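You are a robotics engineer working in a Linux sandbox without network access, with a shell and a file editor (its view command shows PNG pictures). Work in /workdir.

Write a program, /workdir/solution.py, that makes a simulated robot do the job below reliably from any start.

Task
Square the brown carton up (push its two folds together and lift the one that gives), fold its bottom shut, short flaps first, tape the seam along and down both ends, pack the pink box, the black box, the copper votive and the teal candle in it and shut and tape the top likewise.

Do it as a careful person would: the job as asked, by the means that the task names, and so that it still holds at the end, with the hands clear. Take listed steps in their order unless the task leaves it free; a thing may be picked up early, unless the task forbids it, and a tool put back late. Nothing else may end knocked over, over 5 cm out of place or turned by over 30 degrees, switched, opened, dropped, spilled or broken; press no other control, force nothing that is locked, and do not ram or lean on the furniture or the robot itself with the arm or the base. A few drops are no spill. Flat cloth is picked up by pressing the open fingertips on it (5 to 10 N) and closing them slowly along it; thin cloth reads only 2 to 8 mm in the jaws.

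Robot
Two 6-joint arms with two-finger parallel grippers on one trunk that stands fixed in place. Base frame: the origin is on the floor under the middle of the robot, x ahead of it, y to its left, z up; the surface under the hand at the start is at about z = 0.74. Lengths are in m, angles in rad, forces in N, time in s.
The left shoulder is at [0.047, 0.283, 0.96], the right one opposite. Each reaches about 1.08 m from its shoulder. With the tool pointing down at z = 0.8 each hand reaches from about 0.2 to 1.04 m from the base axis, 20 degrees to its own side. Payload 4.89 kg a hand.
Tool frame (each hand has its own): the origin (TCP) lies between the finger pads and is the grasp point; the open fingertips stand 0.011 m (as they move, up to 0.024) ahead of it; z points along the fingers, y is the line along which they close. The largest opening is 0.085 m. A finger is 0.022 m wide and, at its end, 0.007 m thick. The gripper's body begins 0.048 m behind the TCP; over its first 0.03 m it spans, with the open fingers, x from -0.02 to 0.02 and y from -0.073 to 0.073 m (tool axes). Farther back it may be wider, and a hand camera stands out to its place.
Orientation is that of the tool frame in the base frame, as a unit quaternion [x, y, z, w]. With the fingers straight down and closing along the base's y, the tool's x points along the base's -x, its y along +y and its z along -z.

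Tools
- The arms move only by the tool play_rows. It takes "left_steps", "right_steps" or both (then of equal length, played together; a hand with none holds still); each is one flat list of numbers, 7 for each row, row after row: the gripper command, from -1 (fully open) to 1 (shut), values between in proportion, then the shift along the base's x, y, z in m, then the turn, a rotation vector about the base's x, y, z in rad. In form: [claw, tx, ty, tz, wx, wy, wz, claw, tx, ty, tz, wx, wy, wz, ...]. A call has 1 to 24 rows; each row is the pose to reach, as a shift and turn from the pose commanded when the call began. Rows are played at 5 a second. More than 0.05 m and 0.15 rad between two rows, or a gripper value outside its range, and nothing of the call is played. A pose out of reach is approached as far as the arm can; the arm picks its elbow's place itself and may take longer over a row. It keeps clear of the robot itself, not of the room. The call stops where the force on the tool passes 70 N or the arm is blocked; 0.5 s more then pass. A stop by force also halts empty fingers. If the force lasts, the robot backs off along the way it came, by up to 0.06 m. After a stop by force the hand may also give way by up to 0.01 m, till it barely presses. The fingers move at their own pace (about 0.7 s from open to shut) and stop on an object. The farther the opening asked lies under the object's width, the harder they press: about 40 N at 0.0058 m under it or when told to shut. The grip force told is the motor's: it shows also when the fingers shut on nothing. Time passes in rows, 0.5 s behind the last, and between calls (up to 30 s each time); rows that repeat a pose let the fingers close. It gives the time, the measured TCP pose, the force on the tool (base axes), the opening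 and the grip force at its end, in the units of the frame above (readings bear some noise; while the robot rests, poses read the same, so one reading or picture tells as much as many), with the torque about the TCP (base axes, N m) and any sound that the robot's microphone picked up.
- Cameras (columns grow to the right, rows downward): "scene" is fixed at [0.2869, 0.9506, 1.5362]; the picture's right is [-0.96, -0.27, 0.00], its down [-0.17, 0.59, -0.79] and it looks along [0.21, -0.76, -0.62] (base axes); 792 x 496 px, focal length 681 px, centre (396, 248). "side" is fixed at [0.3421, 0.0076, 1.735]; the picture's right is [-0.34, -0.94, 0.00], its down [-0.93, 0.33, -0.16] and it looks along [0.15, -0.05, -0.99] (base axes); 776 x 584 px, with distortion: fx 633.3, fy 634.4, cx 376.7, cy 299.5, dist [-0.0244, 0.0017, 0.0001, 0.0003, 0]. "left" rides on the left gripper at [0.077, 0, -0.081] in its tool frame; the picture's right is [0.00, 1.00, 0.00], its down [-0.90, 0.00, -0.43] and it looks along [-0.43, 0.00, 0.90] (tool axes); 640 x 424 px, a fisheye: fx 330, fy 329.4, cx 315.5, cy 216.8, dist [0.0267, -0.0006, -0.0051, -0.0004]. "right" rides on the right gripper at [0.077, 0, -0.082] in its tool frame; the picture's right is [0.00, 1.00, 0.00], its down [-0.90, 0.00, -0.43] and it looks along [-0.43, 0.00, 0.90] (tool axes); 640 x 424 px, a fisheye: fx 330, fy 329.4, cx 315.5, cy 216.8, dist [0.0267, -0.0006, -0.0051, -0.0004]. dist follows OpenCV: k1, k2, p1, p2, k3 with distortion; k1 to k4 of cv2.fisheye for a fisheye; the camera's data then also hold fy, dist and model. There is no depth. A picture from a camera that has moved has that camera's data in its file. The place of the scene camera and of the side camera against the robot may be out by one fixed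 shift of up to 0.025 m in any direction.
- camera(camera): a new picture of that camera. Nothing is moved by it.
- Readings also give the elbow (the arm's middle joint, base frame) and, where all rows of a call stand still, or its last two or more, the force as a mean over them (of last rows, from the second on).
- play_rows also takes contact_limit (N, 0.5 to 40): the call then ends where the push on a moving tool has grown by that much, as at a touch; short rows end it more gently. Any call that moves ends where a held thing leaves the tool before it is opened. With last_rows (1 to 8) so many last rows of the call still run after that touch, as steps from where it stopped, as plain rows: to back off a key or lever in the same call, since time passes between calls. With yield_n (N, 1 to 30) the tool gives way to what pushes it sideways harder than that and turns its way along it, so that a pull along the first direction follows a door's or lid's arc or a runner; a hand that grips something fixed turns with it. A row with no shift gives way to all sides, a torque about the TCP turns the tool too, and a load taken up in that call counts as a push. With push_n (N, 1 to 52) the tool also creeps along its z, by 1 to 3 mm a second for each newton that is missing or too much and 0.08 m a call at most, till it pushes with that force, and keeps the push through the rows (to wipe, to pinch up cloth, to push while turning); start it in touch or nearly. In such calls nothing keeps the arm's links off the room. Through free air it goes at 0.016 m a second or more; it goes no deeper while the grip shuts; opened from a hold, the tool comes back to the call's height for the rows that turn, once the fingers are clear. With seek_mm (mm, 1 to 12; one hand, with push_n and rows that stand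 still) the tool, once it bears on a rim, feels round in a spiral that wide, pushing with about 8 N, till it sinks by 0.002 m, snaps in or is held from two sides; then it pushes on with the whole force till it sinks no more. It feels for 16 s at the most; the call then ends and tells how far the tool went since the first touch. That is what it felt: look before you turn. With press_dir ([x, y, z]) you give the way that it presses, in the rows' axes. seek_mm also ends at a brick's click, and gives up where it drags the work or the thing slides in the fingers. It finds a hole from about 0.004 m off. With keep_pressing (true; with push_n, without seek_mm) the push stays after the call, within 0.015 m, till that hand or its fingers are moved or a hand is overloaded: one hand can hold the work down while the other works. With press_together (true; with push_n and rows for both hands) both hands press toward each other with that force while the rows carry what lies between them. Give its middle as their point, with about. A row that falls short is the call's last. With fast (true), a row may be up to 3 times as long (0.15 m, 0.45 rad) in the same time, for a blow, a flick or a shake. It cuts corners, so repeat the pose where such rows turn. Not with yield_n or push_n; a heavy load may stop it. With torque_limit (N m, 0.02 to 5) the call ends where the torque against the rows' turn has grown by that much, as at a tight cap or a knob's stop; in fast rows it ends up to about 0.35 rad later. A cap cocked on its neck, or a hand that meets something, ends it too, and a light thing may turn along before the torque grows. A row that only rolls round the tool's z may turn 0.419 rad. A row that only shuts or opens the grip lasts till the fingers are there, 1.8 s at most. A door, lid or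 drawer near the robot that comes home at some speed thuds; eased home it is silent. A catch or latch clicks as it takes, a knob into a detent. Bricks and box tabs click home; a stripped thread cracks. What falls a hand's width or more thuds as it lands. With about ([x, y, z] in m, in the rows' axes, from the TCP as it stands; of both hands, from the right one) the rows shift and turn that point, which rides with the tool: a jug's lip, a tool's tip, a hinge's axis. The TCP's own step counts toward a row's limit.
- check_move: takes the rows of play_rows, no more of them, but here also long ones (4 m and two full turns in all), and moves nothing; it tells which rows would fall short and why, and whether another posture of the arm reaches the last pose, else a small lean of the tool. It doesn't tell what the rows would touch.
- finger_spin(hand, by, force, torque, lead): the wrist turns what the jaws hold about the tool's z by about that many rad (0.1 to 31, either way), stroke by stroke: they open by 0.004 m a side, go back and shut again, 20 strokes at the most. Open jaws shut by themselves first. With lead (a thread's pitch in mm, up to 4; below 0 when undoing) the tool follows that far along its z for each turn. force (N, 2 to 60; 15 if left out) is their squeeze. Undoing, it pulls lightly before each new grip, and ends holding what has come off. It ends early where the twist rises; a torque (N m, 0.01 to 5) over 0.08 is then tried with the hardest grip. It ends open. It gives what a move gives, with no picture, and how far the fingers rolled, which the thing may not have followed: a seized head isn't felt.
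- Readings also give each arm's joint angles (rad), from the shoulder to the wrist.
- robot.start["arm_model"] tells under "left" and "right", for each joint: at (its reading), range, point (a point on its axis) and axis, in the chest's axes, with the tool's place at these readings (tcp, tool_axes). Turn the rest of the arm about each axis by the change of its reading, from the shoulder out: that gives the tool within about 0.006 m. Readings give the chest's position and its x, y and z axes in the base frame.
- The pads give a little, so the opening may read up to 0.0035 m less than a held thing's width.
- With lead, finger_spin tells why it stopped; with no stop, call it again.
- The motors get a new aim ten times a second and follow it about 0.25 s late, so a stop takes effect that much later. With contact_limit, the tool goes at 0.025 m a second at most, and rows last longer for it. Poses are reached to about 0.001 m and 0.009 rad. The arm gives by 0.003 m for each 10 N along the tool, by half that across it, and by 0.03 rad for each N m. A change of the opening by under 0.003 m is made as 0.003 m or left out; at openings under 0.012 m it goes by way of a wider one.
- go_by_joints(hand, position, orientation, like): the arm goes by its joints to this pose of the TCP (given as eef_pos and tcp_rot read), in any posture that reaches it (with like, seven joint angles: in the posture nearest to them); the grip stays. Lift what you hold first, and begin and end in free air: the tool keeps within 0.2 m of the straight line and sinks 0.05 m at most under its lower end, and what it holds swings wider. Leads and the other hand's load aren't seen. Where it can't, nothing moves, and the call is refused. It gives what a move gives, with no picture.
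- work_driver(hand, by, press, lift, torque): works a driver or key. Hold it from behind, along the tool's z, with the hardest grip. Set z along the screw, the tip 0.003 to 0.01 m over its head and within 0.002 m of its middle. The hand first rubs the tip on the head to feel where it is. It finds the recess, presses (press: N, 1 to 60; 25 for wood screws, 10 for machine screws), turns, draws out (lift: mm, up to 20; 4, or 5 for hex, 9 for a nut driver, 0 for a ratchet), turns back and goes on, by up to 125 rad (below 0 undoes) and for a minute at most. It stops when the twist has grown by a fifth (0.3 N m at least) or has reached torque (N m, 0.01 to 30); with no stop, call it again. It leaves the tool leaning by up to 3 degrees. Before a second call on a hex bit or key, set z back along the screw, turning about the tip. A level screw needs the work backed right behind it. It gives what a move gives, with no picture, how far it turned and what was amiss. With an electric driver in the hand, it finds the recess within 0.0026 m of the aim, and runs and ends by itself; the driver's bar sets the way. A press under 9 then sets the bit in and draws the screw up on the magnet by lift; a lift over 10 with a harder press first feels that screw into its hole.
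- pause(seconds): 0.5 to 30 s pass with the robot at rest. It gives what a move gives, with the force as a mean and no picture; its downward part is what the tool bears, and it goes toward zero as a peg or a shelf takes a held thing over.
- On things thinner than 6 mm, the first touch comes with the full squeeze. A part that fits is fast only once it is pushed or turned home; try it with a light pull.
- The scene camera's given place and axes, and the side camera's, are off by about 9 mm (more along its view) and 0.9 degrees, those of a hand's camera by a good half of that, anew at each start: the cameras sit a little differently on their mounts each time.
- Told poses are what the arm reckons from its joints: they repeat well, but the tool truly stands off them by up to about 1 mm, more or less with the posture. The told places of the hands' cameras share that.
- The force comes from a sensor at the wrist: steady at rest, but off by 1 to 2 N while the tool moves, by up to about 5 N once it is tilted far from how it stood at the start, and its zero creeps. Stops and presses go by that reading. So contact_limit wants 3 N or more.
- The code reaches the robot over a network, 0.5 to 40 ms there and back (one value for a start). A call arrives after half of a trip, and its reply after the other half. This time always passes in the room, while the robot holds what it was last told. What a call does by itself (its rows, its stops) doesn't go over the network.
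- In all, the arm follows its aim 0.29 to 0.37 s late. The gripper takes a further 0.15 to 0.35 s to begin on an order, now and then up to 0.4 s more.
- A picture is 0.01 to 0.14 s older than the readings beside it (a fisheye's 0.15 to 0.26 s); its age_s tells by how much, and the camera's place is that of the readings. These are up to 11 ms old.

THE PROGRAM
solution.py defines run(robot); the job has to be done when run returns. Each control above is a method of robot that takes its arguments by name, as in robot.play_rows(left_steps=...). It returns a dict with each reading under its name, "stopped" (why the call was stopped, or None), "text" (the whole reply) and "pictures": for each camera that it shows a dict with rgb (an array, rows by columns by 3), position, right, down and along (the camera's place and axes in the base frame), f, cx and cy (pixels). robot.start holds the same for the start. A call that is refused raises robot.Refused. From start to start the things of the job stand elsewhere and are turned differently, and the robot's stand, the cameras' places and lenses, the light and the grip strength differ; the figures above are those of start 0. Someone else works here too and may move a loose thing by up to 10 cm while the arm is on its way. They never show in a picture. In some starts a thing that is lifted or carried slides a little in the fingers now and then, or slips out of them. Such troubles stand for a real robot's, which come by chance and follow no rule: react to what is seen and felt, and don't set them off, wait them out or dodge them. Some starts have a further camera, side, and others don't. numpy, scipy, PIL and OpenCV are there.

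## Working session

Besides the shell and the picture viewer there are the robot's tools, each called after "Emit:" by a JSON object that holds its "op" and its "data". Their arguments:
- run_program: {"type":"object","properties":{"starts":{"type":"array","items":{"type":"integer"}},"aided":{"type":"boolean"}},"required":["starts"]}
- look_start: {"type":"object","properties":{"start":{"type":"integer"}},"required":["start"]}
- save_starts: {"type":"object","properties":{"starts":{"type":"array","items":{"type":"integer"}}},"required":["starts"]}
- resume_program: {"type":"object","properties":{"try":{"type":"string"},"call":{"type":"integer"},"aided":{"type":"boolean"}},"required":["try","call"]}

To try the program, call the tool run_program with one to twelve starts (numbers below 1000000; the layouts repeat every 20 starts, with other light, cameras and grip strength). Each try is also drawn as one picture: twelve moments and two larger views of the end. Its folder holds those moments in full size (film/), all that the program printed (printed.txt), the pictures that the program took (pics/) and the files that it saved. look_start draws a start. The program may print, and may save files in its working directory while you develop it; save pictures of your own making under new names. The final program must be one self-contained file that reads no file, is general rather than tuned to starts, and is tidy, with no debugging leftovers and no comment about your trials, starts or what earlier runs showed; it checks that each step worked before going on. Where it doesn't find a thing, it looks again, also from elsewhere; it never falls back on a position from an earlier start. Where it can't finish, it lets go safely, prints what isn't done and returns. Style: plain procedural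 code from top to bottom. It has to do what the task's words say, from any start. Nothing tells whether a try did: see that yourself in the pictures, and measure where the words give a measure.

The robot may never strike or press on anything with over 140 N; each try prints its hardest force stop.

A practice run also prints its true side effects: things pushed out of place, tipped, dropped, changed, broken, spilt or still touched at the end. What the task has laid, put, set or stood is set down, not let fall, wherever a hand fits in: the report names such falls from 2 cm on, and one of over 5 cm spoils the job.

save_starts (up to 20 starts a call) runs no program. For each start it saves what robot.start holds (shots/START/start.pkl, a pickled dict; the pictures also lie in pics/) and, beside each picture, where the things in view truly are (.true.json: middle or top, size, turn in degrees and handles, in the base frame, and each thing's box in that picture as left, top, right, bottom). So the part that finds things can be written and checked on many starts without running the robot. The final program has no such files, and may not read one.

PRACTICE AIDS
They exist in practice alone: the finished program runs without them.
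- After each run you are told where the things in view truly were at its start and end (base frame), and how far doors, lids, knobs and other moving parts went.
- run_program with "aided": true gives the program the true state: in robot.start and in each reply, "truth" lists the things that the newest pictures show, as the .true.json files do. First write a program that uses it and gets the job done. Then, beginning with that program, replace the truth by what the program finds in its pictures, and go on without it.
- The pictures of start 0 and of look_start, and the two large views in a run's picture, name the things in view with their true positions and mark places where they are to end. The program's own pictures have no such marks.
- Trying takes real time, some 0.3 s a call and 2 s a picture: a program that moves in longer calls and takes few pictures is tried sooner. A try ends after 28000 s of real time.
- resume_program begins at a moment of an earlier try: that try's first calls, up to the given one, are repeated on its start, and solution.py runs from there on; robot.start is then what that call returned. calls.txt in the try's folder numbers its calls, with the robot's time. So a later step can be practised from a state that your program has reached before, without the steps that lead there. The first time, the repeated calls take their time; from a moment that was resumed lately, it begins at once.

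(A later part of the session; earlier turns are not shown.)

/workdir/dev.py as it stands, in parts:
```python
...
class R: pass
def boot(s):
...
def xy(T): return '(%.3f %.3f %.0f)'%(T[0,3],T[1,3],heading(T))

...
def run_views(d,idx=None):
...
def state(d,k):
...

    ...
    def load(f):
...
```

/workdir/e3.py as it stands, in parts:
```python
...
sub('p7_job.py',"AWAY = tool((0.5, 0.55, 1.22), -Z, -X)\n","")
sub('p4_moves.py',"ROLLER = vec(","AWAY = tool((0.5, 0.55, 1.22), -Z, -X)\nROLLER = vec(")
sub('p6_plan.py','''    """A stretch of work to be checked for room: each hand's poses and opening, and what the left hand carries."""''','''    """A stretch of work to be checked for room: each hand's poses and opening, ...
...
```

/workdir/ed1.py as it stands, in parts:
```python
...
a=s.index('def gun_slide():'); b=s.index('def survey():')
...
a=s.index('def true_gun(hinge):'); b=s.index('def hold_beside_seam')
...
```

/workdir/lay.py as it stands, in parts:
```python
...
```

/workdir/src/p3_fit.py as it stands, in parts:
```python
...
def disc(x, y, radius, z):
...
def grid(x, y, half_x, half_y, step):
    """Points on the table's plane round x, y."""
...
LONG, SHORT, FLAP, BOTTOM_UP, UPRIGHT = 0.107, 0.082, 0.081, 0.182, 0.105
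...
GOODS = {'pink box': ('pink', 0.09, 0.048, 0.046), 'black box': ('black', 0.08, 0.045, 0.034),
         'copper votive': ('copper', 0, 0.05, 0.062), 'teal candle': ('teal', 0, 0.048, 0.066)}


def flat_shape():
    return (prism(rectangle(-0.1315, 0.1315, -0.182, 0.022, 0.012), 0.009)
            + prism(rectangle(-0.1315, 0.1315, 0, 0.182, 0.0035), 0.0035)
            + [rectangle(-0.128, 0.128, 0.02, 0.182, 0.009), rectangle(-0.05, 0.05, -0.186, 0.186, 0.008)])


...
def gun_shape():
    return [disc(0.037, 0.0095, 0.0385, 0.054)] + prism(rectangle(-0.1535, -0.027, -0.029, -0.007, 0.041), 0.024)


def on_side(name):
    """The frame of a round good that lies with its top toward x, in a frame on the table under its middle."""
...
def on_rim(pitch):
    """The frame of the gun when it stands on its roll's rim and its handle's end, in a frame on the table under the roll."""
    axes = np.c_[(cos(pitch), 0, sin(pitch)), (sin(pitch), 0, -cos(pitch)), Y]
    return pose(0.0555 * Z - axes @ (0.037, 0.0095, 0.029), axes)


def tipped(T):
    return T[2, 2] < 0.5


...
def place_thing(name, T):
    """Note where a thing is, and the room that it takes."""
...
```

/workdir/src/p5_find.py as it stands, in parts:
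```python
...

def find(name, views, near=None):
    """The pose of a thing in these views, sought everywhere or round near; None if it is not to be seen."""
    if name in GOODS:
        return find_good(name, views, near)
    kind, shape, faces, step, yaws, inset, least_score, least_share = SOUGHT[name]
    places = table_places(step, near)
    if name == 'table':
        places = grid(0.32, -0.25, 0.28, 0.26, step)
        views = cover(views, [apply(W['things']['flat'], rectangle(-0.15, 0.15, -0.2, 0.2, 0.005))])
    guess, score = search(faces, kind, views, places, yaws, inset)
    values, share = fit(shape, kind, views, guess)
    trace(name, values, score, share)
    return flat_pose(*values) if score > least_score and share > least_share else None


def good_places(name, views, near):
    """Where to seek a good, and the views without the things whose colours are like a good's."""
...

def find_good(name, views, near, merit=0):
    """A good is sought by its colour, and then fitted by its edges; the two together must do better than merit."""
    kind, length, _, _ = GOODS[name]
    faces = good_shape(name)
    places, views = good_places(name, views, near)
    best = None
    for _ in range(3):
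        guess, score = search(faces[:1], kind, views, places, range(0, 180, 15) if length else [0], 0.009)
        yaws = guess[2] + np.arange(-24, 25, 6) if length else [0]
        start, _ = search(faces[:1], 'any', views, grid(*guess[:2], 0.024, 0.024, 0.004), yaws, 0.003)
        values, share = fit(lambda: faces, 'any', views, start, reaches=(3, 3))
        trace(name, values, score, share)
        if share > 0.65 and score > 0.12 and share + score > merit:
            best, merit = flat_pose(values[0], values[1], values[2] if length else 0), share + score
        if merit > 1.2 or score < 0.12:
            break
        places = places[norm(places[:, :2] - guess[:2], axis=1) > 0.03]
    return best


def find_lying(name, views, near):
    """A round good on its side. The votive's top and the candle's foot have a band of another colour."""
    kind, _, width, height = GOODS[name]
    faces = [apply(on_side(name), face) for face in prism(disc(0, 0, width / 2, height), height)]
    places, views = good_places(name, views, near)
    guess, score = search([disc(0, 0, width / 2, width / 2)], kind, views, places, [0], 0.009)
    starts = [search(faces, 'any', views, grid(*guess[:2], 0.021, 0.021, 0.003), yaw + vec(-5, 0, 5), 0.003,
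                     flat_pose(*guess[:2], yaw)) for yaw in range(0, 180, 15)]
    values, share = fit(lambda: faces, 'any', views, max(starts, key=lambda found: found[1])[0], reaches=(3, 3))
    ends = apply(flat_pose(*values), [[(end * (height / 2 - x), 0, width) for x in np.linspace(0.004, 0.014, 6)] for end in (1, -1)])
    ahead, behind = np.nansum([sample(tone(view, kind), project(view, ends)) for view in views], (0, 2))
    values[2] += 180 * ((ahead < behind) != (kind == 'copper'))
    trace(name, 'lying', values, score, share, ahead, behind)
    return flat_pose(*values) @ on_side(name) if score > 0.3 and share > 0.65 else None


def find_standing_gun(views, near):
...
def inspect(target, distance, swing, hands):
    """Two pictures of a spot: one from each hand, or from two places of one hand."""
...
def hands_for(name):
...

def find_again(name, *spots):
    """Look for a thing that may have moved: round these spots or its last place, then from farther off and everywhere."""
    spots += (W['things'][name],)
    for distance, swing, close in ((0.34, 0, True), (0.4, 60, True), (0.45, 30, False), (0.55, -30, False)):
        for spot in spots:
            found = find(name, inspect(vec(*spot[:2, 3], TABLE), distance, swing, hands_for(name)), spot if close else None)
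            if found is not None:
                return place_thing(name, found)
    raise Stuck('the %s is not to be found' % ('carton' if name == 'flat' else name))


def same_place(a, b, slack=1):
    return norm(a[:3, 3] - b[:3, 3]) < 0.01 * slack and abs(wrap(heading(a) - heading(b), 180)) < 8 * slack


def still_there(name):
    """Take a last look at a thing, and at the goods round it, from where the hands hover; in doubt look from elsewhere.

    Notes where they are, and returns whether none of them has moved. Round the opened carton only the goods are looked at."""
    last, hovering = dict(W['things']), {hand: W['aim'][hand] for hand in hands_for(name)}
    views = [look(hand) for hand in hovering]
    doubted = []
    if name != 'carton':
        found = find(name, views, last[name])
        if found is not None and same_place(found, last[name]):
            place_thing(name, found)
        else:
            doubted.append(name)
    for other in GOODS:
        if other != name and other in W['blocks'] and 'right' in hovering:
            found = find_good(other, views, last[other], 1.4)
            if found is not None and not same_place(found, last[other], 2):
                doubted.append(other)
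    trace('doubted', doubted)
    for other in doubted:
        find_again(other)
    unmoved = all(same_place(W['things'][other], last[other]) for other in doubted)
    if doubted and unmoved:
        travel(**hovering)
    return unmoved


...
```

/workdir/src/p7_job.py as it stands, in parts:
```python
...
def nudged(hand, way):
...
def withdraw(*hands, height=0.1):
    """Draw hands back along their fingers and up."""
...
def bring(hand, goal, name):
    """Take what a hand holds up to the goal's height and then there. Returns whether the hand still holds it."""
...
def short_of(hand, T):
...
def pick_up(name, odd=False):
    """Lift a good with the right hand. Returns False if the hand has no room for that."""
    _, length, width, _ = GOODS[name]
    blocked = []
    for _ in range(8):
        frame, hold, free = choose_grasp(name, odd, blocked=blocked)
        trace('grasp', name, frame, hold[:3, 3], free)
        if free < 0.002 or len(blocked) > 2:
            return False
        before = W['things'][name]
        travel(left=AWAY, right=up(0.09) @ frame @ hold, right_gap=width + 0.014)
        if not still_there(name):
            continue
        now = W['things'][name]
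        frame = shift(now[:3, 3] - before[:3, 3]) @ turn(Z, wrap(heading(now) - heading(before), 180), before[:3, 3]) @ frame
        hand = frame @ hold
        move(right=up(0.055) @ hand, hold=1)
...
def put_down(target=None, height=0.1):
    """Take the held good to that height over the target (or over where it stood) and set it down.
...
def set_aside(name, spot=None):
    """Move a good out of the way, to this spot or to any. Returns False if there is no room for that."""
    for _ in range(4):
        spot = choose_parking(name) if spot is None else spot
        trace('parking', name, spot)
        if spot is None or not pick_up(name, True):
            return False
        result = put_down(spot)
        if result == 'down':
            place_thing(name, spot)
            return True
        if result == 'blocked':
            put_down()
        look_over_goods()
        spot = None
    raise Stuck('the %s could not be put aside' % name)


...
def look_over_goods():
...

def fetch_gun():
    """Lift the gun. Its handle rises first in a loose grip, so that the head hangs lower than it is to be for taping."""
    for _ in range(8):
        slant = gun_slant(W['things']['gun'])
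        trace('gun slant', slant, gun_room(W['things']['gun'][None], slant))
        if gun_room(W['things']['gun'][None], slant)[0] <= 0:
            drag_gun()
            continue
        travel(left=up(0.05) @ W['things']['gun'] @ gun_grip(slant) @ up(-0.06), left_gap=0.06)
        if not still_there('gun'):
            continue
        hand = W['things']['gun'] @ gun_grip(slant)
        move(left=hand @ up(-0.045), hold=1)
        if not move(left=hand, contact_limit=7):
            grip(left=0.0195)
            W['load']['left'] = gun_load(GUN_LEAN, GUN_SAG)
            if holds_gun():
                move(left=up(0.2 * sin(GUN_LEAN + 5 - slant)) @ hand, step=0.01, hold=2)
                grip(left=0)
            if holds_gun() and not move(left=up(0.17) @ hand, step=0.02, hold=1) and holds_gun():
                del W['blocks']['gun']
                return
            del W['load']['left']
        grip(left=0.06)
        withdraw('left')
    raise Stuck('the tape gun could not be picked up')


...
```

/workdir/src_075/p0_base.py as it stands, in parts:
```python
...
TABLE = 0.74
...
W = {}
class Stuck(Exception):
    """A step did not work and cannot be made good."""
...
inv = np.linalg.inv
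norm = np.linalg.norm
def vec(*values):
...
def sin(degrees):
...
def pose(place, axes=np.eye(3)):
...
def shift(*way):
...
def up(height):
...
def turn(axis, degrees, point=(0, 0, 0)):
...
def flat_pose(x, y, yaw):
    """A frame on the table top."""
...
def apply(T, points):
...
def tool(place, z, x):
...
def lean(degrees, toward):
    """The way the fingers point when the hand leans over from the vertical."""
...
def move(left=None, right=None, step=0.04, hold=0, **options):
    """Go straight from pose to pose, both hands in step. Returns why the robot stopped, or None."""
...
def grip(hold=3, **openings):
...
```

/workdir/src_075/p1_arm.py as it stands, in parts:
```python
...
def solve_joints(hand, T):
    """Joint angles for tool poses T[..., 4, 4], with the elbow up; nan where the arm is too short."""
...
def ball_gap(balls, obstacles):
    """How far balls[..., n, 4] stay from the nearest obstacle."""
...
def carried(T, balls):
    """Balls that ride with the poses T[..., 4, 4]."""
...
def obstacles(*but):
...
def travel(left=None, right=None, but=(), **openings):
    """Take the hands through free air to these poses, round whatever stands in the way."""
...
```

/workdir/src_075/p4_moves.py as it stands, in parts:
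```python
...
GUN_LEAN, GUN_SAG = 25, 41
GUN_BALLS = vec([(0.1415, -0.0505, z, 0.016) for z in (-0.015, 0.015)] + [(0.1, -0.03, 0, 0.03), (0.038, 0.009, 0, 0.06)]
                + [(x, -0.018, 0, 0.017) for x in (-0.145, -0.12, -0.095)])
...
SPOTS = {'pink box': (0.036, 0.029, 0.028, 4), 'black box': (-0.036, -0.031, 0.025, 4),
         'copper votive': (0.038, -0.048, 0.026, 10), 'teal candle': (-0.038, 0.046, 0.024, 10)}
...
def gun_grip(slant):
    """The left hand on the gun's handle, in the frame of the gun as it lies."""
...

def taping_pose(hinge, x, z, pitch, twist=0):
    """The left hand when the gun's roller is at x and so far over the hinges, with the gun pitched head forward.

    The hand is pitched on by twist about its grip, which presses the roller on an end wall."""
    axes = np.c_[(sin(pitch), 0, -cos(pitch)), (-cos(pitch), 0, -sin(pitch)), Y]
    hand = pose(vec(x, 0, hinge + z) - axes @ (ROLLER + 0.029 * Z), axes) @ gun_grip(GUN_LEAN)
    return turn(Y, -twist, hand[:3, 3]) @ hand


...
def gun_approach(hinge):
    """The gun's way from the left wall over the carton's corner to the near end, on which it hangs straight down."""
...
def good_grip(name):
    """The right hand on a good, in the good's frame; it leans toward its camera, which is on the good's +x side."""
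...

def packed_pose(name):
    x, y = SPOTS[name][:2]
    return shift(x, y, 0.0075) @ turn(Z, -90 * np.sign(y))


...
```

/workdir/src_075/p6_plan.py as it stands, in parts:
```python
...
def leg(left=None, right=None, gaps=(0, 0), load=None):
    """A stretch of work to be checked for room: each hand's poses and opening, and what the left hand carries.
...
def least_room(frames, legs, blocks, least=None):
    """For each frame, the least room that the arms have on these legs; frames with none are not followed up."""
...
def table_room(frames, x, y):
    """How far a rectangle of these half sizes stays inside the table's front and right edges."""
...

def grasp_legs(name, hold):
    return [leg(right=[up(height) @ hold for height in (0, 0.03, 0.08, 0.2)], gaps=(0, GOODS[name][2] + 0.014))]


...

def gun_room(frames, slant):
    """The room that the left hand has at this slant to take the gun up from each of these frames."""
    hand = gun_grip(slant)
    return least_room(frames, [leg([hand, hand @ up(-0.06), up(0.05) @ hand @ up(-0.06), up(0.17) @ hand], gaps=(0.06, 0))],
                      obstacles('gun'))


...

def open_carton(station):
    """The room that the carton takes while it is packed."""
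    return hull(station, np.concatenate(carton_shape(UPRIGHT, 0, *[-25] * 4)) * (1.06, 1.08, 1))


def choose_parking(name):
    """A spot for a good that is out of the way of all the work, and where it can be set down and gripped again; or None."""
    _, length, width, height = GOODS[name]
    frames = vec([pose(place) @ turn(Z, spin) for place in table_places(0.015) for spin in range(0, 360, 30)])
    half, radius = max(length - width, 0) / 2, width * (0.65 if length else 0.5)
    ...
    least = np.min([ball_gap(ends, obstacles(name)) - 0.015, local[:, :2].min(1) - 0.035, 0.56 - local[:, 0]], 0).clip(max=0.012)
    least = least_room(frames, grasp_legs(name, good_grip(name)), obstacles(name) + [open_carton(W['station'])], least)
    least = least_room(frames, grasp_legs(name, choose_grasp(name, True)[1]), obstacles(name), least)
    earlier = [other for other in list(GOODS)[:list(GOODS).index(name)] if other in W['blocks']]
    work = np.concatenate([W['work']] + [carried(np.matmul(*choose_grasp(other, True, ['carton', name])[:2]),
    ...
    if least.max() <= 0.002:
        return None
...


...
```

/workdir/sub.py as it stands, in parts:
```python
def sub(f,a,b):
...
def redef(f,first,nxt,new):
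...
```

```bash
cd /workdir && cat dev.py; cat par; ls runs | tail -60 | tr '\n' ' '; nproc; python3 t_tip.py 2>&1 | head -60
```

```text
import pickle,glob,time,json,os,sys
exec(''.join(open(f).read() for f in sorted(glob.glob('/workdir/src/p[0-9]*.py'))))
from lay import lay
class R: pass
def boot(s):
    W.clear(); r=R(); r.start=pickle.load(open(f'/workdir/shots/{s%20}/start.pkl','rb')); start_up(r)
    W['mount']={h:inv(W['at'][h])@camera_pose(r.start['pictures'][h]) for h in HANDS}
    W['askew']={h:np.eye(4) for h in HANDS}
    return r
def survey_views(s):
    if s>9: V=run_views('023_start%d'%s,range(8)); W['things']={}; W['askew']={h:np.eye(4) for h in HANDS}; W['blocks']={k:W['blocks'][k] for k in ('bench','mast','head') if k in W['blocks']}; return V,lay(s)
    boot(s); d=sorted(glob.glob(f'/workdir/runs/02[23]_start{s}'))[-1]; out=pickle.load(open(d+'/views.pkl','rb'))
    fs=[f for f in sorted(glob.glob(d+'/pics/*.png')) if '/000_' not in f]; V=[]; T=lay(s%20)
    for p,f in zip(out,fs):
        p['rgb']=cv2.imread(f)[:,:,::-1].copy(); W['at']=p['at']; V.append(make_view(p['hand'],p))
        W['mount'][p['hand']]=inv(p['at'][p['hand']])@camera_pose(p)
        t=p['truth']; T.update({x['name']:x for x in (t['things'] if isinstance(t,dict) else t)})
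    return V,T
def show(ims,f='/workdir/v/a.png',cols=4,w=480):
    ims=[cv2.resize(np.ascontiguousarray(i),(w,int(w*ims[0].shape[0]/ims[0].shape[1])),interpolation=cv2.INTER_AREA if w<=i.shape[1] else cv2.INTER_CUBIC) for i in ims]
    ims=[i if i.ndim==3 else cv2.cvtColor(i,cv2.COLOR_GRAY2RGB) for i in ims]
    ims+=[ims[0]*0]*(-len(ims)%cols)
    cv2.imwrite(f,np.vstack([np.hstack(ims[i:i+cols]) for i in range(0,len(ims),cols)])[:,:,::-1])
def u8(c,k=140): return np.clip(np.nan_to_num(c*k,nan=0),0,255).astype(np.uint8)
np.set_printoptions(suppress=True,precision=4,linewidth=200)
def draw(v,faces,im=None,col=(0,255,0)):
    im=u8(v['colours']) if im is None else im
    for f in faces:
        b=np.linspace(f,np.roll(f,-1,0),8,axis=1).reshape(-1,3); cv2.polylines(im,[np.round(project(v,b)*16).astype(np.int32)],True,col,1,cv2.LINE_AA,4)
    return im
def crop(im,uv,r): return cv2.getRectSubPix(im,(2*r,2*r),tuple(map(float,np.clip(uv,0,[639,423]))))
ar=np.arange
def truth_world(s):
    boot(s)
    for n,T in pickle.load(open('/workdir/v/world%d.pkl'%s,'rb')).items(): place_thing(n,T)
    W['gun home']=W['things']['gun']
def xy(T): return '(%.3f %.3f %.0f)'%(T[0,3],T[1,3],heading(T))

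def trace(*a): print('   ',*[np.round(x,3) if isinstance(x,(float,np.ndarray,np.floating)) else x for x in a])
def run_views(d,idx=None):
    d=sorted(glob.glob('/workdir/runs/'+d))[-1]; boot(int(d.split('start')[-1])); out=pickle.load(open(d+'/views.pkl','rb'))
    fs=[f for f in sorted(glob.glob(d+'/pics/*.png')) if '/000_' not in f][-len(out):]; V=[]
    for i,(p,f) in enumerate(zip(out,fs)):
        if (idx is not None and i not in idx) or p['hand']=='scene': continue
        p['rgb']=cv2.imread(f)[:,:,::-1].copy(); W['at']=p['at']; W['reply']=p['reply']; v=make_view(p['hand'],p); v['truth']=p['truth']; V.append(v)
        W['mount'][p['hand']]=inv(p['at'][p['hand']])@camera_pose(p); W['askew']=p['askew']; W['things']=p['things']; W['blocks']=p['blocks']
    return V
def state(d,k):
    d=sorted(glob.glob('/workdir/runs/'+d))[-1]; W.update(pickle.load(open(d+'/state.pkl','rb'))[k])

def why(frame,legs,blocks):
    for k,(poses,gaps,loads) in enumerate(legs):
        q={h:solve_joints(h,frame@T) for h,T in poses.items()}; b={h:arm_balls(h,q[h],gaps[h],loads.get(h)) for h in q}; d={}
        for h in q:
            lo,hi=W['limits'][h]; sl=np.minimum(q[h]-lo,hi-q[h]).min(0)*.3
            d[h[0]+'j%d'%np.nan_to_num(sl,nan=-1).argmin()]=np.nan_to_num(sl,nan=-1).min()
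            d[h[0]+'own']=np.minimum(pair_gap(b[h][...,:5,:],b[h][...,18:,:]),pair_gap(b[h][...,9:17,:],b[h][...,23:,:])+.015).min()
            d[h[0]+'table']=(b[h][...,2]-b[h][...,3]).min()-TABLE+.025
            for n in blocks: d[h[0]+':'+n[:7]]=ball_gap(b[h],[W['blocks'][n]]).min()
        if len(q)==2: d['pair']=pair_gap(b['left'],b['right']).min()
        print('   leg',k,' '.join('%s=%.0f'%(n,v*1000) for n,v in sorted(d.items(),key=lambda x:np.nan_to_num(x[1],nan=-1))[:3] if not v>=.035))
def why2(s,*fr,lim=15):
  import io,contextlib
  truth_world(s); bl=[n for n in W['blocks'] if n!='carton' and n not in GOODS]
  for f in fr:
    F=flat_pose(*f); b=io.StringIO()
    with contextlib.redirect_stdout(b):
        why(F,taping_legs(UPRIGHT)+taping_legs(BOTTOM_UP),[n for n in bl if n!='gun']); why(F,closing_legs(UPRIGHT,25)+closing_legs(BOTTOM_UP,0)+packing_legs()+tumble_legs(32)+tumble_legs(45),bl)
    names='tU2 tU1 tUt tB2 tB1 tBt cU0 cU1 cU2 cB0 cB1 cB2 spX spY p0 p1 p2 p3 t32b t32a t45b t45a'.split()
    bad=lambda l:[x for x in l.replace(' =','=').split()[2:] if '=' in x and float(x.split('=')[1])<lim]
    print(' ',f,'table %.3f'%table_room(F[None],.11,.085)[0],' | '.join(n+' '+' '.join(bad(l)) for n,l in zip(names,b.getvalue().split('\n')) if bad(l)))

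def final_views(d,names,ref):
    """views from a run of the final build; ref = a dev run on the same layout"""
    d=sorted(glob.glob('/workdir/runs/'+d))[-1]; boot(int(d.split('start')[-1])); W['reply']=dict(W['reply'],left_opening=.06,right_opening=.06)
    def load(f):
        p=json.load(open(f[:-4]+'.json')); p['rgb']=cv2.imread(f)[:,:,::-1].copy(); h=f[:-4].split('_')[-1]
        W['at']={'left':AWAY,'right':tool((0.3,-0.6,1.3),-Z,-X)}; W['at'][h]=camera_pose(p)@inv(W['mount'][h]); return make_view(h,p)
    fs=[f for f in sorted(glob.glob(d+'/pics/*.png')) if '/000_' not in f]
    S=[load(f) for f in fs[:8]]; calibrate(S)
    for n in (*SOUGHT,*GOODS): place_thing(n,find(n,S))
    return {n:load(glob.glob(d+'/pics/%s*.png'%n)[0]) for n in names}
#!/bin/bash
export OMP_NUM_THREADS=1 OPENBLAS_NUM_THREADS=1
(python3 $1 0 1 2 3 4 5 6 7 8 9 > v/o1.txt 2>&1 &  python3 $1 10 11 12 13 14 15 16 17 18 19 > v/o2.txt 2>&1; wait); cat v/o1.txt v/o2.txt
065_start205 066_start310 067_start218 067_start301 067_start302 067_start304 067_start310 067_start311 067_start314 067_start403 067_start409 067_start416 068_start311 069_start310 070_start310 071_start205 071_start208 071_start301 071_start304 071_start310 071_start311 071_start409 071_start416 071_start417 071_start418 072_start310 072_start311 072_start416 072_start503 072_start504 072_start509 072_start516 072_start519 073_start311 074_start600 074_start601 074_start602 074_start605 074_start606 074_start607 074_start608 074_start611 074_start612 074_start613 074_start614 074_start615 075_start700 075_start701 075_start702 075_start703 075_start704 075_start705 075_start709 075_start710 075_start716 075_start717 075_start718 075_start719 076_start704 077_start704 2
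    flat [0.326 0.068 2.305] 0.685 0.944
    table [ 0.195 -0.33   0.021] 0.314 0.401
    leaflet [0.711 0.166 6.982] 0.405 0.956
    gun [0.41  0.379 9.315] 0.738 0.917
    pink box [ 0.375 -0.141  0.883] 0.6 0.936
    black box [  0.618  -0.2   114.861] 0.5 0.941
    copper votive [ 0.274 -0.183 32.192] 0.816 0.83
    teal candle [ 0.407 -0.25   1.031] 0.689 0.941
['084']
    copper votive [ 0.2   -0.239  3.059] 0.717 0.628
    copper votive [ 0.201 -0.239  2.105] 0.134 0.606
    copper votive [ 0.298 -0.267 -1.971] 0.099 0.462
  up None
    copper votive lying [  0.192  -0.236 181.128] 0.663 0.821 3.062 0.184
['086', '089']
    copper votive [ 0.199 -0.251  2.758] 0.572 0.535
    copper votive [ 0.195 -0.204 -3.106] 0.132 0.42
    copper votive [ 0.2   -0.25  -0.455] 0.055 0.516
  up None
    copper votive lying [  0.194  -0.237 181.803] 0.589 0.873 6.736 0.085
['091', '093']
    copper votive [ 0.188 -0.24  -0.313] 0.334 0.561
    copper votive [ 0.351 -0.341 26.285] 0.174 0.478
    copper votive [ 0.188 -0.228  2.834] 0.044 0.438
  up None
    copper votive lying [  0.194  -0.237 182.537] 0.4 0.768 6.948 0.099
['096', '098']
    copper votive [ 0.191 -0.251 -4.3  ] 0.462 0.587
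    copper votive [  0.354   0.332 -24.14 ] 0.446 0.867
  up (0.354 0.332 0)
    copper votive lying [  0.194  -0.237 183.2  ] 0.595 0.886 10.823 0.01
['304', '306']
    copper votive [ 0.19   0.387 -0.736] 0.094 0.332
  up None
    copper votive lying [  0.344   0.4   186.469] 0.11 0.495 0.0 0.0
['308', '310']
    copper votive [ 0.187  0.451 -8.023] 0.102 0.37
  up None
    copper votive lying [  0.342  -0.073 286.579] 0.106 0.333 0.519 0.0
['312', '314']
    copper votive [ 0.188  0.273 -7.886] 0.052 0.405
  up None
    copper votive lying [ 0.343  0.411 78.034] 0.12 0.336 0.0 4.719
077_start704 (47, 49) [0.383, 0.133, 0.789] [[0.297, 0.097, 0.772]]
    standing gun [ 0.422  0.151 22.611 22.025] 0.642 0.652
    [0.387  0.1365 0.7904 0.302  0.1011 0.7726]
077_start704 (55, 57) [0.383, 0.133, 0.789] [[0.297, 0.097, 0.772]]
    standing gun [ 0.421  0.153 21.793 21.009] 0.559 0.65
    [0.3853 0.1387 0.7911 0.2996 0.1044 0.7749]
077_start704 (63, 65) [0.383, 0.133, 0.789] [[0.297, 0.097, 0.772]]
    standing gun [   0.397    0.198 -157.364   23.664] 0.61 0.464
071_start418 (18, 19) [0.392, 0.225, 0.785] [[0.301, 0.215, 0.757]]
    standing gun [ 0.429  0.23   5.614 28.35 ] 0.669 0.783
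    [0.392  0.2268 0.7863 0.303  0.2181 0.7584]
071_start418 (22, 23) None None
    standing gun [ 0.432  0.232  5.319 26.39 ] 0.364 0.548
071_start418 (26, 27) None None
    standing gun [ 0.429  0.23   5.802 28.539] 0.57 0.809
    [0.3926 0.2266 0.7862 0.3036 0.2176 0.758 ]
```

```bash
cd /workdir && cat > t_ly.py <<'E'
exec(open('/workdir/dev.py').read())
L=[]
def trace(*a): L.append(a)
for d in sys.argv[1:]:
    V=run_views(d); out=[p for p in pickle.load(open(glob.glob('/workdir/runs/'+d)[0]+'/views.pkl','rb')) if p['hand']!='scene']
    for i,(v,p) in enumerate(zip(V,out)):
        if i<8 or p['hand']!='right': continue
        W['things']=p['things']; W['blocks']=dict(p['blocks'])
        if 'gun' not in W['blocks']: continue
        for n in ('copper votive','teal candle'):
            if n not in W['blocks']: continue
            T=W['things'][n]
            if norm(p['at']['right'][:2,3]-T[:2,3])>0.04 or p['at']['right'][2,3]>0.9: continue
            L.clear(); f=find_good(n,[v],T); a=max(L,key=lambda x:x[2]+x[3]); g=find_lying(n,[v],T); b=L[-1]
            print(d,i,n[:4],'up %.2f %.2f'%a[2:4],'lying %.2f %.2f'%b[3:5],'ACC' if g is not None else '',flush=True)
E
export OMP_NUM_THREADS=1; (python3 t_ly.py 074_start60{0,1,2,5,6,7} > v/o1.txt 2>&1 & python3 t_ly.py 074_start6{08,11,12,13,14,15} > v/o2.txt 2>&1; wait); cat v/o1.txt v/o2.txt
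```

```text
074_start600 16 copp up 0.91 0.76 lying 0.84 0.58 
074_start600 49 copp up 0.91 0.79 lying 0.80 0.57 
074_start600 50 teal up 0.86 0.68 lying 0.67 0.42 
074_start601 13 teal up 0.81 0.82 lying 0.61 0.55 
074_start601 58 copp up 0.82 0.80 lying 0.71 0.65 ACC
074_start601 59 teal up 0.84 0.80 lying 0.61 0.49 
074_start602 41 copp up 0.90 0.88 lying 0.71 0.62 
074_start602 42 teal up 0.68 0.84 lying 0.54 0.48 
074_start605 44 copp up 0.91 0.76 lying 0.73 0.58 
074_start605 45 teal up 0.88 0.68 lying 0.63 0.48 
074_start606 13 teal up 0.88 0.79 lying 0.61 0.65 ACC
074_start606 49 copp up 0.91 0.85 lying 0.85 0.54 
074_start606 50 teal up 0.81 0.75 lying 0.64 0.50 
074_start607 8 teal up 0.77 0.82 lying 0.61 0.53 
074_start607 9 copp up 0.91 0.82 lying 0.72 0.56 
074_start607 17 copp up 0.81 0.76 lying 0.51 0.51 
074_start607 44 copp up 0.91 0.82 lying 0.85 0.54 
074_start607 45 teal up 0.77 0.79 lying 0.63 0.56 
074_start608 43 copp up 0.88 0.58 lying 0.88 0.63 
074_start608 48 teal up 0.83 0.76 lying 0.64 0.47 
074_start608 49 teal up 0.62 0.83 lying 0.62 0.81 ACC
074_start608 52 teal up 0.82 0.80 lying 0.61 0.51 
074_start611 9 teal up 0.86 0.68 lying 0.62 0.48 
074_start611 48 copp up 0.87 0.91 lying 0.55 0.59 
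074_start611 49 teal up 0.83 0.88 lying 0.60 0.59 
074_start612 9 teal up 0.76 0.74 lying 0.64 0.58 
074_start612 10 teal up 0.67 0.78 lying 0.57 0.61 
074_start612 13 teal up 0.77 0.83 lying 0.62 0.53 
074_start612 14 copp up 0.91 0.67 lying 0.87 0.54 
074_start612 47 copp up 0.90 0.79 lying 0.78 0.63 
074_start612 48 teal up 0.89 0.84 lying 0.60 0.55 
074_start612 49 teal up 0.88 0.84 lying 0.60 0.52 
074_start612 52 teal up 0.78 0.83 lying 0.61 0.55 
074_start612 53 teal up 0.82 0.84 lying 0.60 0.60 
074_start612 56 teal up 0.77 0.78 lying 0.62 0.46 
074_start613 8 teal up 0.87 0.73 lying 0.59 0.42 
074_start613 16 copp up 0.84 0.80 lying 0.47 0.61 
074_start613 43 copp up 0.90 0.77 lying 0.69 0.64 
074_start613 44 teal up 0.83 0.81 lying 0.60 0.38 
074_start614 14 teal up 0.74 0.68 lying 0.57 0.67 ACC
074_start614 51 copp up 0.91 0.85 lying 0.86 0.67 ACC
074_start614 52 teal up 0.83 0.84 lying 0.61 0.57 
074_start615 9 copp up 0.91 0.77 lying 0.90 0.58 
074_start615 46 copp up 0.91 0.76 lying 0.76 0.58 
074_start615 47 teal up 0.79 0.81 lying 0.62 0.51 
```

```bash
cd /workdir && cat > ed.py <<'E'
from sub import *
sub('p5_find', '''def find(name, views, near=None):
    """The pose of a thing in these views, sought everywhere or round near; None if it is not to be seen."""
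    if name in GOODS:
        return find_good(name, views, near)
''', '''def find(name, views, near=None, fallen=False):
    """The pose of a thing in these views, sought everywhere or round near; None if it is not to be seen.

    A thing that may have fallen is also sought on its side."""
    if name in GOODS:
        return find_good(name, views, near, *(find_lying(name, views, near) if fallen and not GOODS[name][1] else ()))
''')
sub('p5_find', '''    return flat_pose(*values) if score > least_score and share > least_share else None
''', '''    if score > least_score and share > least_share:
        return flat_pose(*values)
    return find_standing_gun(views, near) if fallen and name == 'gun' else None
''')
sub('p5_find', "def find_good(name, views, near, merit=0):", "def find_good(name, views, near, merit=0, best=None):")
sub('p5_find', "    places, views = good_places(name, views, near)\n    best = None\n", "    places, views = good_places(name, views, near)\n")
sub('p5_find', '''"""A round good on its side. The votive's top and the candle's foot have a band of another colour."""''',
    '''"""The merit and the pose of a round good on its side. The votive's top and the candle's foot are of another colour."""''')
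sub('p5_find', "    return flat_pose(*values) @ on_side(name) if score > 0.3 and share > 0.65 else None",
    "    return (share + score, flat_pose(*values) @ on_side(name)) if score > 0.3 and share > 0.7 else (0, None)")
redef('p5_find', 'def find_again', 'def same_place', '''def find_again(name, *spots):
    """Look for a thing that may have moved: round these spots or its last place, then from farther off and everywhere."""
    def seek(spot, distance, swing, close):
        return find(name, inspect(vec(*spot[:2, 3], TABLE), distance, swing, hands_for(name)), spot if close else None, True)

    for distance, swing, close in ((0.34, 0, True), (0.4, 60, True), (0.45, 30, False), (0.55, -30, False)):
        for spot in (*spots, W['things'][name]):
            found = seek(spot, distance, swing, close)
            if found is not None and not close:
                found = seek(found, 0.36, swing, True)
            if found is not None:
                return place_thing(name, found)
    raise Stuck('the %s is not to be found' % ('carton' if name == 'flat' else name))


''')
sub('p5_find', "        found = find(name, views, last[name])\n", "        found = find(name, views, last[name], tipped(last[name]))\n")

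sub('p4_moves', '''def packed_pose(name):''', '''def lying_grip(name, slant, side):
    """The right hand across a round good on its side, leaning toward the good's top; its camera is on that side or the other."""
    return inv(on_side(name)) @ tool((0.011 * sin(slant), 0, GOODS[name][2] / 2 + 0.004), lean(slant, X), side * X)


def packed_pose(name):''')
sub('p4_moves', '''def taping_pose(''', '''def roll_grip(gun, tilt):
    """The left hand on the roll of the gun that stands on its rim, leaning toward the hub's side."""
    return tool(apply(gun, ROLL) + 0.03 * Z, lean(tilt, gun[:3, 2]), -gun[:3, 0] * (1, 1, 0))


def taping_pose(''')
sub('p3_fit', "0.0555 * Z - axes @ (0.037, 0.0095, 0.029)", "ROLL_RADIUS * Z - axes @ ROLL")
sub('p3_fit', '''def flat_shape():''', '''ROLL, ROLL_RADIUS = vec(0.037, 0.0095, 0.029), 0.0555


def flat_shape():''')
sub('p3_fit', "0.048, 0.066)}\n\n\nROLL,", "0.048, 0.066)}\n\n# The middle of the gun's roll of tape, in the gun's frame, and its radius.\nROLL,")
sub('p3_fit', "disc(0.037, 0.0095, 0.0385, 0.054)", "disc(*ROLL[:2], 0.0385, 0.054)")

redef('p6_plan', 'def grasp_legs', 'def gun_room', '''def grasp_room(name, frames, hold, blocks, least=None):
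    """The least room that the right hand has to come down to this hold on the good in each of these frames."""
    way = [shift(height * frames[0, 2, :3]) @ hold for height in (0, 0.03, 0.08, 0.2)]
    return least_room(frames, [leg(right=way, gaps=(0, GOODS[name][2] + 0.014))], blocks, least)


def possible_grasps(name, odd):
    """The good's frame in all turns that look the same, and holds in that frame, each with its drawback."""
    (_, length, _, height), depth, thing = GOODS[name], SPOTS[name][2], W['things'][name]
    if tipped(thing):
        return thing[None], [(lying_grip(name, slant, side), 0.0003 * (45 - slant)) for slant in (45, 38, 0) for side in (1, -1)]
    oddities = itertools.product((0, -0.01, 0.01, -0.02, 0.02) if length else [0], (0, depth - 0.014), (0, -10, 10, -20))
    holds = [(shift(offset, 0, rise) @ turn(Y, tilt, (0, 0, height - depth)) @ good_grip(name),
              0.1 * abs(offset) + 0.15 * rise + 0.0001 * abs(tilt)) for offset, rise, tilt in oddities]
    return vec([thing @ turn(Z, spin) for spin in range(0, 360, 180 if length else 15)]), holds if odd else holds[:1]


def choose_grasp(name, odd=False, but=(), blocked=()):
    """How a good is best gripped: its frame, turned, the hand's pose in that frame, and the room there.

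    An odd grip, which will not do for packing, may be off the middle, shallow and tilted, and may brush other goods;
    a good on its side has no other. Poses like those in which the hand was blocked are left out."""
    frames, holds = possible_grasps(name, odd)
    options = []
    for hold, drawback in holds:
        free = grasp_room(name, frames, hold, obstacles(name, *but)) + (0.007 if odd else -tipped(frames[0]))
        free = grasp_room(name, frames, hold, obstacles(*GOODS, *but), free)
        for T in blocked:
            free[norm((frames @ hold - T) @ (0.075, 0, -0.1, 1), axis=1) < 0.015] = -1
        twist = np.nan_to_num(np.abs(solve_joints('right', frames @ hold)[:, 5]), nan=9)
        options += zip(np.minimum(free, 0.012) - 0.0005 * twist - drawback - (free < 0.002), frames, [hold] * len(frames), free)
    return max(options, key=lambda option: option[0])[1:]


''')
sub('p3_fit', "    return T[2, 2] < 0.5", "    return bool(T[2, 2] < 0.5)")
sub('p6_plan', '''    """A spot for a good that is out of the way of all the work, and where it can be set down and gripped again; or None."""''',
'''    """A spot for a good that is out of the way of all the work, and where it can be set down and gripped again; or None.

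    A good on its side is to stand there or, if the hold does not allow that, to lie so that a better hold does."""''')
sub('p6_plan', '''    least = least_room(frames, grasp_legs(name, good_grip(name)), obstacles(name) + [open_carton(W['station'])], least)
    least = least_room(frames, grasp_legs(name, choose_grasp(name, True)[1]), obstacles(name), least)
''', '''    hold, again = W['held'][2] if 'right' in W['load'] else choose_grasp(name, True)[1], good_grip(name)
    if hold[2, 2] > -0.5:
        frames, again = frames @ on_side(name), lying_grip(name, 45, 1)
    least = grasp_room(name, frames, again, obstacles(name) + [open_carton(W['station'])], least)
    least = grasp_room(name, frames, hold, obstacles(name), least)
''')
sub('p6_plan', '''def open_carton(station):''', '''def choose_laying(gun):
    """For the gun on its rim: how the hand holds its roll, the hand's pose when the gun is half over at a free spot, and that spot."""
    hold, above, blocks = inv(gun) @ roll_grip(gun, 0), gun[2, :3], obstacles('gun')
    half_over = turn(np.cross(above, Z), 42, ROLL * (1, 1, 0) - ROLL_RADIUS * above) @ hold
    frames = vec([pose(place) @ turn(Z, spin) for place in grid(*gun[:2, 3], 0.24, 0.24, 0.03) for spin in range(0, 360, 20)])
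    free = np.minimum(table_room(frames, 0.09, 0.09), ball_gap(carried(frames, GUN_BALLS), blocks) - 0.01).clip(max=0.02)
    ways = [up(0.18) @ half_over, half_over, shift(0.1 * above - 0.025 * Z) @ half_over]
    free = least_room(frames, [leg(ways, gaps=(0.075, 0))], blocks, np.minimum(free, gun_room(frames, 10)))
    if free.max() <= 0:
        raise Stuck('no room to lay the tape gun flat')
    spot = frames[np.argmax(free - 0.02 * norm(frames[:, :3, 3] - gun[:3, 3], axis=1) - (free <= 0))]
    return hold, spot @ ways, spot


def open_carton(station):''')

sub('p7_job', '''        result = put_down(spot)
        if result == 'down':
            place_thing(name, spot)
            return True
        if result == 'blocked':
            put_down()
        look_over_goods()
''', '''        if tipped(W['things'][name]):
            spot = choose_parking(name)
        result = 'blocked' if spot is None else put_down(spot)
        if result == 'down':
            place_thing(name, spot)
            return True
        if result == 'blocked':
            put_down()
        find_again(name, W['lost'])
        look_over_goods()
''')
sub('p7_job', '''def fetch_gun():''', '''def lay_gun_flat():
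    """Take the gun that has landed on its rim by the roll, tilt it half over at a free spot, and let it down on a finger."""
    gun = W['things']['gun']
    hold, (over, down, away), spot = choose_laying(gun)
    hands = vec([roll_grip(gun, tilt) for tilt in (0, 10, -10, 20, -20, 30, -30)])
    free = least_room(hands, [leg([np.eye(4), up(-0.1)], gaps=(0.07, 0))], obstacles('gun'))
    trace('laying', spot, free)
    hand = hands[free.clip(max=0.002).argmax()]
    travel(left=hand @ up(-0.13), left_gap=0.07)
    if not still_there('gun'):
        return
    hand = W['things']['gun'] @ inv(gun) @ hand
    move(left=hand @ up(-0.06), hold=1)
    if not move(left=hand, contact_limit=10) or short_of('left', hand) < 0.012:
        grip(left=0)
        W['load']['left'] = carried(inv(hold), GUN_BALLS)
        if not move(left=up(0.1) @ hand @ up(-0.1), step=0.02, hold=1) and bring('left', over, 'gun'):
            move(left=up(0.03) @ down, step=0.02, hold=2)
            move(left=up(-0.01) @ down, contact_limit=5)
            grip(left=0.075)
            move(left=away, step=0.006, hold=2)
            place_thing('gun', spot)
        del W['load']['left']
    grip(left=0.075)
    withdraw('left', height=0.14)
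    find_again('gun', W['lost'])


def fetch_gun():''')
sub('p7_job', '''    for _ in range(8):
        slant = gun_slant''', '''    for _ in range(8):
        if tipped(W['things']['gun']):
            lay_gun_flat()
            continue
        slant = gun_slant''')
E
cat sub.py; python3 ed.py && grep -n "grasp_legs" src/*.py t2.py; ./mk 9
```

```text
def sub(f,a,b):
    f='/workdir/src/'+f if not f.startswith('/') else f
    s=open(f).read(); assert s.count(a)==1,(f,a,s.count(a)); open(f,'w').write(s.replace(a,b))
def redef(f,first,nxt,new):
    f='/workdir/src/'+f; s=open(f).read(); a=s.index(first); b=s.index(nxt,a+1) if nxt else len(s); open(f,'w').write(s[:a]+new+s[b:])
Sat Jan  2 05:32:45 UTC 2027Traceback (most recent call last):
  File "/workdir/ed.py", line 2, in <module>
    sub('p5_find', '''def find(name, views, near=None):
    ~~~^^^^^^^^^^^^^^^^^^^^^^^^^^^^^^^^^^^^^^^^^^^^^^^^
        """The pose of a thing in these views, sought everywhere or round near; None if it is not to be seen."""
        ^^^^^^^^^^^^^^^^^^^^^^^^^^^^^^^^^^^^^^^^^^^^^^^^^^^^^^^^^^^^^^^^^^^^^^^^^^^^^^^^^^^^^^^^^^^^^^^^^^^^^^^^
    ...<7 lines>...
            return find_good(name, views, near, *(find_lying(name, views, near) if fallen and not GOODS[name][1] else ()))
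            ^^^^^^^^^^^^^^^^^^^^^^^^^^^^^^^^^^^^^^^^^^^^^^^^^^^^^^^^^^^^^^^^^^^^^^^^^^^^^^^^^^^^^^^^^^^^^^^^^^^^^^^^^^^^^^
    ''')
    ^^^^
  File "/workdir/sub.py", line 3, in sub
    s=open(f).read(); assert s.count(a)==1,(f,a,s.count(a)); open(f,'w').write(s.replace(a,b))
      ~~~~^^^
FileNotFoundError: [Errno 2] No such file or directory: '/workdir/src/p5_find'
```

```bash
cd /workdir && sed -i "s|f='/workdir/src/'+f if not f.startswith('/') else f|f='/workdir/src/'+f.replace('.py','')+'.py' if not f.startswith('/') else f|; s|f='/workdir/src/'+f; s=open|f='/workdir/src/'+f.replace('.py','')+'.py'; s=open|" sub.py && python3 ed.py && grep -n "grasp_legs" src/*.py t2.py; cat > e_tip.py <<'E'


DICE = np.random.default_rng()


def shift_good(name, frames, holds, targets, pick):
    global possible_grasps
    keep = possible_grasps
    possible_grasps = lambda n, odd: (frames, [(h, 0) for h in holds])
    try:
        ok = pick_up(name, True)
    finally:
        possible_grasps = keep
    if not ok:
        trace('EXP no grasp')
        return False
    body = carried(targets, vec((0, 0, 0.02, 0.03), (0, 0, 0.045, 0.03)))
    free = np.minimum(ball_gap(body, obstacles(name)), table_room(targets, 0.03, 0.03) - 0.04)
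    free = grasp_room(name, targets, W['held'][2], obstacles(name), free)
    good = np.flatnonzero(free > 0.008)
    if not len(good):
        trace('EXP no target')
        put_down()
        return False
    T = targets[pick(good)]
    trace('EXP lay', name, put_down(T), T, T[:3, 2])
    place_thing(name, T)
    return True


def topple(name):
    home = W['things'][name]
    targets = vec([pose(p) @ turn(Z, s) @ on_side(name) for p in grid(*home[:2, 3], 0.06, 0.06, 0.02) for s in range(0, 360, 15)])
    if shift_good(name, vec([home @ turn(Z, s) for s in range(0, 360, 15)]), [lying_grip(name, 45, s) for s in (1, -1)], targets, DICE.choice):
        if DICE.random() < 0.6:
            shift_good(name, W['things'][name][None], [lying_grip(name, 0, s) for s in (1, -1)], targets, DICE.choice)
    travel(right=up(0.15) @ W['aim']['right'])
    W['robot'].camera(camera='scene')
    place_thing(name, home)
    trace('EXP toppled', name)


_pack = pack


def pack(name):
    if not GOODS[name][1]:
        topple(name)
    _pack(name)


_ready = ready_gun
STOOD = []


def ready_gun(hinge):
    ok = _ready(hinge)
    if hinge in STOOD or not ok:
        return ok
    STOOD.append(hinge)
    F = W['things']['carton']
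    move(left=[F @ T for T in gun_approach(hinge)[::-1]], step=0.02)
    gap = DICE.choice([0.018, 0.03, 0.06, 0.09])
    frames = vec([F @ shift(x, SHORT + 0.031 + g, 0) @ on_rim(p) @ gun_grip(GUN_LEAN) for g in (gap, 0.04, 0.018) for p in (-30, -38, -22) for x in (0.04, 0, 0.08, -0.04)])
    free = np.min([least_room(shift(w) @ frames, [leg(np.eye(4), gaps=(0.05, 0))], obstacles('carton')) for w in (0 * Z, 0.1 * Z, 0.06 * F[:3, 1])], 0)
    trace('EXP stand', gap, free)
    if free.max() < 0.005:
        return _ready(hinge)
    hand = frames[np.argmax(free > 0.005)]
    travel(left=up(0.1) @ shift(0.03 * F[:3, 1]) @ hand)
    move(left=up(0.03) @ hand, step=0.02, hold=2)
    move(left=up(-0.02) @ hand, contact_limit=4)
    grip(left=0.05)
    move(left=W['aim']['left'] @ up(-0.06), step=0.008)
    move(left=nudged('left', 0.12 * Z))
    W['robot'].camera(camera='scene')
    raise Stuck('EXP')
E
EXP=e_tip.py ./mk 9
```

```text
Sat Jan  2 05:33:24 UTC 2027
```

```bash
cd /workdir && cat > t_a.py <<'E'
exec(open('/workdir/dev.py').read())
for d in ('074_start600','074_start606','074_start611','074_start614','072_start503','072_start509','072_start516','072_start519','072_start504'):
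  for k in (4,9):
    boot(int(d[-3:]))
    try: state(d,k)
    except KeyError: continue
    F=W['things']['carton']
    for gap in (0.018,0.05):
        G=F@shift(0.04,SHORT+0.031+gap,0)@on_rim(23); place_thing('gun',G); t=time.time()
        hands=vec([roll_grip(G,t_) for t_ in (0,10,-10,20,-20,30,-30)])
        free=least_room(hands,[leg([np.eye(4),up(-0.1)],gaps=(0.07,0))],obstacles('gun'))
        try: s=xy(choose_laying(G)[2])
        except Stuck as e: s=str(e)
        print(d,k,gap,xy(G),s,(free*1000).round(),'%.1fs'%(time.time()-t))
E
python3 t_a.py
```

```text
074_start600 4 0.018 (0.496 0.130 16) (0.496 0.250 160) [-22. -12. -32.  -2. -46.   4. -60.] 1.3s
074_start600 4 0.05 (0.487 0.161 16) (0.487 0.251 160) [  9.  20.  -6.  30. -18.  36. -28.] 1.3s
074_start600 9 0.018 (0.489 0.162 14) (0.489 0.252 160) [ -7.  -3. -10.   0. -12.   4. -23.] 0.8s
074_start600 9 0.05 (0.481 0.193 14) (0.481 0.283 160) [12. 20.  5. 30.  1. 36. -4.] 0.9s
074_start606 4 0.018 (0.384 0.106 17) (0.414 0.256 40) [-23. -12. -37.  -2. -50.   4. -60.] 1.3s
074_start606 4 0.05 (0.375 0.137 17) (0.465 0.257 120) [  9.  20.  -6.  30. -18.  36. -29.] 1.4s
074_start606 9 0.018 (0.377 0.119 16) (0.407 0.239 160) [ -7.  -3. -10.   0. -12.   4. -23.] 0.9s
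074_start606 9 0.05 (0.368 0.150 16) (0.428 0.240 140) [12. 20.  5. 30.  1. 36. -4.] 0.9s
074_start611 4 0.018 (0.413 0.106 13) (0.533 0.226 140) [-21. -12. -32.  -2. -46.   4. -60.] 1.2s
074_start611 4 0.05 (0.406 0.137 13) (0.526 0.227 140) [  9.  20.  -6.  30. -18.  35. -28.] 1.1s
074_start611 9 0.018 (0.437 0.127 11) (0.437 0.217 160) [ -7.  -3. -10.   0. -12.   4. -23.] 0.8s
074_start611 9 0.05 (0.431 0.158 11) (0.431 0.218 160) [12. 20.  5. 30.  1. 36. -4.] 0.8s
074_start614 4 0.018 (0.532 0.161 22) (0.742 0.221 120) [-21. -12. -32.  -2. -46.   4. -60.] 1.1s
074_start614 4 0.05 (0.520 0.190 22) (0.730 0.220 100) [  9.  20.  -6.  30. -18.  36. -28.] 1.1s
074_start614 9 0.018 (0.513 0.152 18) (0.723 0.152 100) [ -7.  -3. -10.   0. -12.   4. -23.] 0.8s
074_start614 9 0.05 (0.503 0.182 18) (0.713 0.182 100) [12. 20.  5. 30.  1. 36. -4.] 0.8s
072_start503 4 0.018 (0.537 0.109 22) (0.777 0.109 120) [-22. -12. -33.  -2. -48.   4. -60.] 1.4s
072_start503 4 0.05 (0.525 0.138 22) (0.765 0.108 120) [  9.  20.  -6.  30. -18.  36. -28.] 1.1s
072_start503 9 0.018 (0.528 0.124 18) (0.738 0.154 120) [ -7.  -3. -10.   0. -12.   4. -23.] 0.8s
072_start503 9 0.05 (0.518 0.155 18) (0.728 0.155 100) [12. 20.  5. 30.  1. 36. -4.] 0.8s
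072_start509 4 0.018 (0.442 0.035 9) (0.682 0.095 -160) [-21. -12. -32.  -2. -46.   4. -60.] 1.1s
072_start509 4 0.05 (0.438 0.067 9) (0.678 0.097 -160) [  9.  20.  -6.  22. -18.  17. -28.] 1.1s
072_start509 9 0.018 (0.434 0.050 7) (0.584 0.110 120) [ -7.  -3. -10.   0. -12.   4. -23.] 0.7s
072_start509 9 0.05 (0.430 0.082 7) (0.580 0.112 120) [12. 20.  5. 30.  1. 36. -4.] 0.8s
072_start516 4 0.018 (0.368 0.083 16) (0.398 0.233 140) [-21. -12. -32.  -2. -46.   4. -60.] 1.2s
072_start516 4 0.05 (0.359 0.114 16) (0.359 0.234 60) [  9.  20.  -6.  30. -18.  36. -28.] 1.1s
072_start516 9 0.018 (0.362 0.109 13) (0.422 0.229 140) [ -7.  -3. -10.   0. -12.   4. -23.] 0.8s
072_start516 9 0.05 (0.355 0.140 13) (0.385 0.230 40) [12. 20.  5. 30.  1. 36. -4.] 1.0s
072_start519 4 0.018 (0.384 0.064 17) (0.354 0.214 60) [-22. -12. -35.  -2. -50.   4. -60.] 1.1s
072_start519 4 0.05 (0.375 0.095 17) (0.375 0.215 60) [  9.  20.  -6.  30. -18.  36. -29.] 1.1s
072_start519 9 0.018 (0.387 0.059 15) (0.447 0.179 140) [ -7.  -3. -10.   0. -12.   4. -23.] 1.1s
072_start519 9 0.05 (0.379 0.090 15) (0.409 0.180 40) [12. 20.  5. 30.  1. 36. -4.] 0.9s
072_start504 4 0.018 (0.387 0.094 17) (0.417 0.214 160) [-21. -12. -32.  -2. -46.   4. -60.] 1.5s
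072_start504 4 0.05 (0.378 0.124 17) (0.408 0.214 160) [  9.  20.  -6.  30. -18.  36. -28.] 1.2s
072_start504 9 0.018 (0.378 0.097 14) (0.408 0.217 160) [ -7.  -3. -10.   0. -12.   4. -23.] 0.8s
072_start504 9 0.05 (0.370 0.128 14) (0.400 0.218 40) [12. 20.  5. 30.  1. 36. -4.] 0.9s
```

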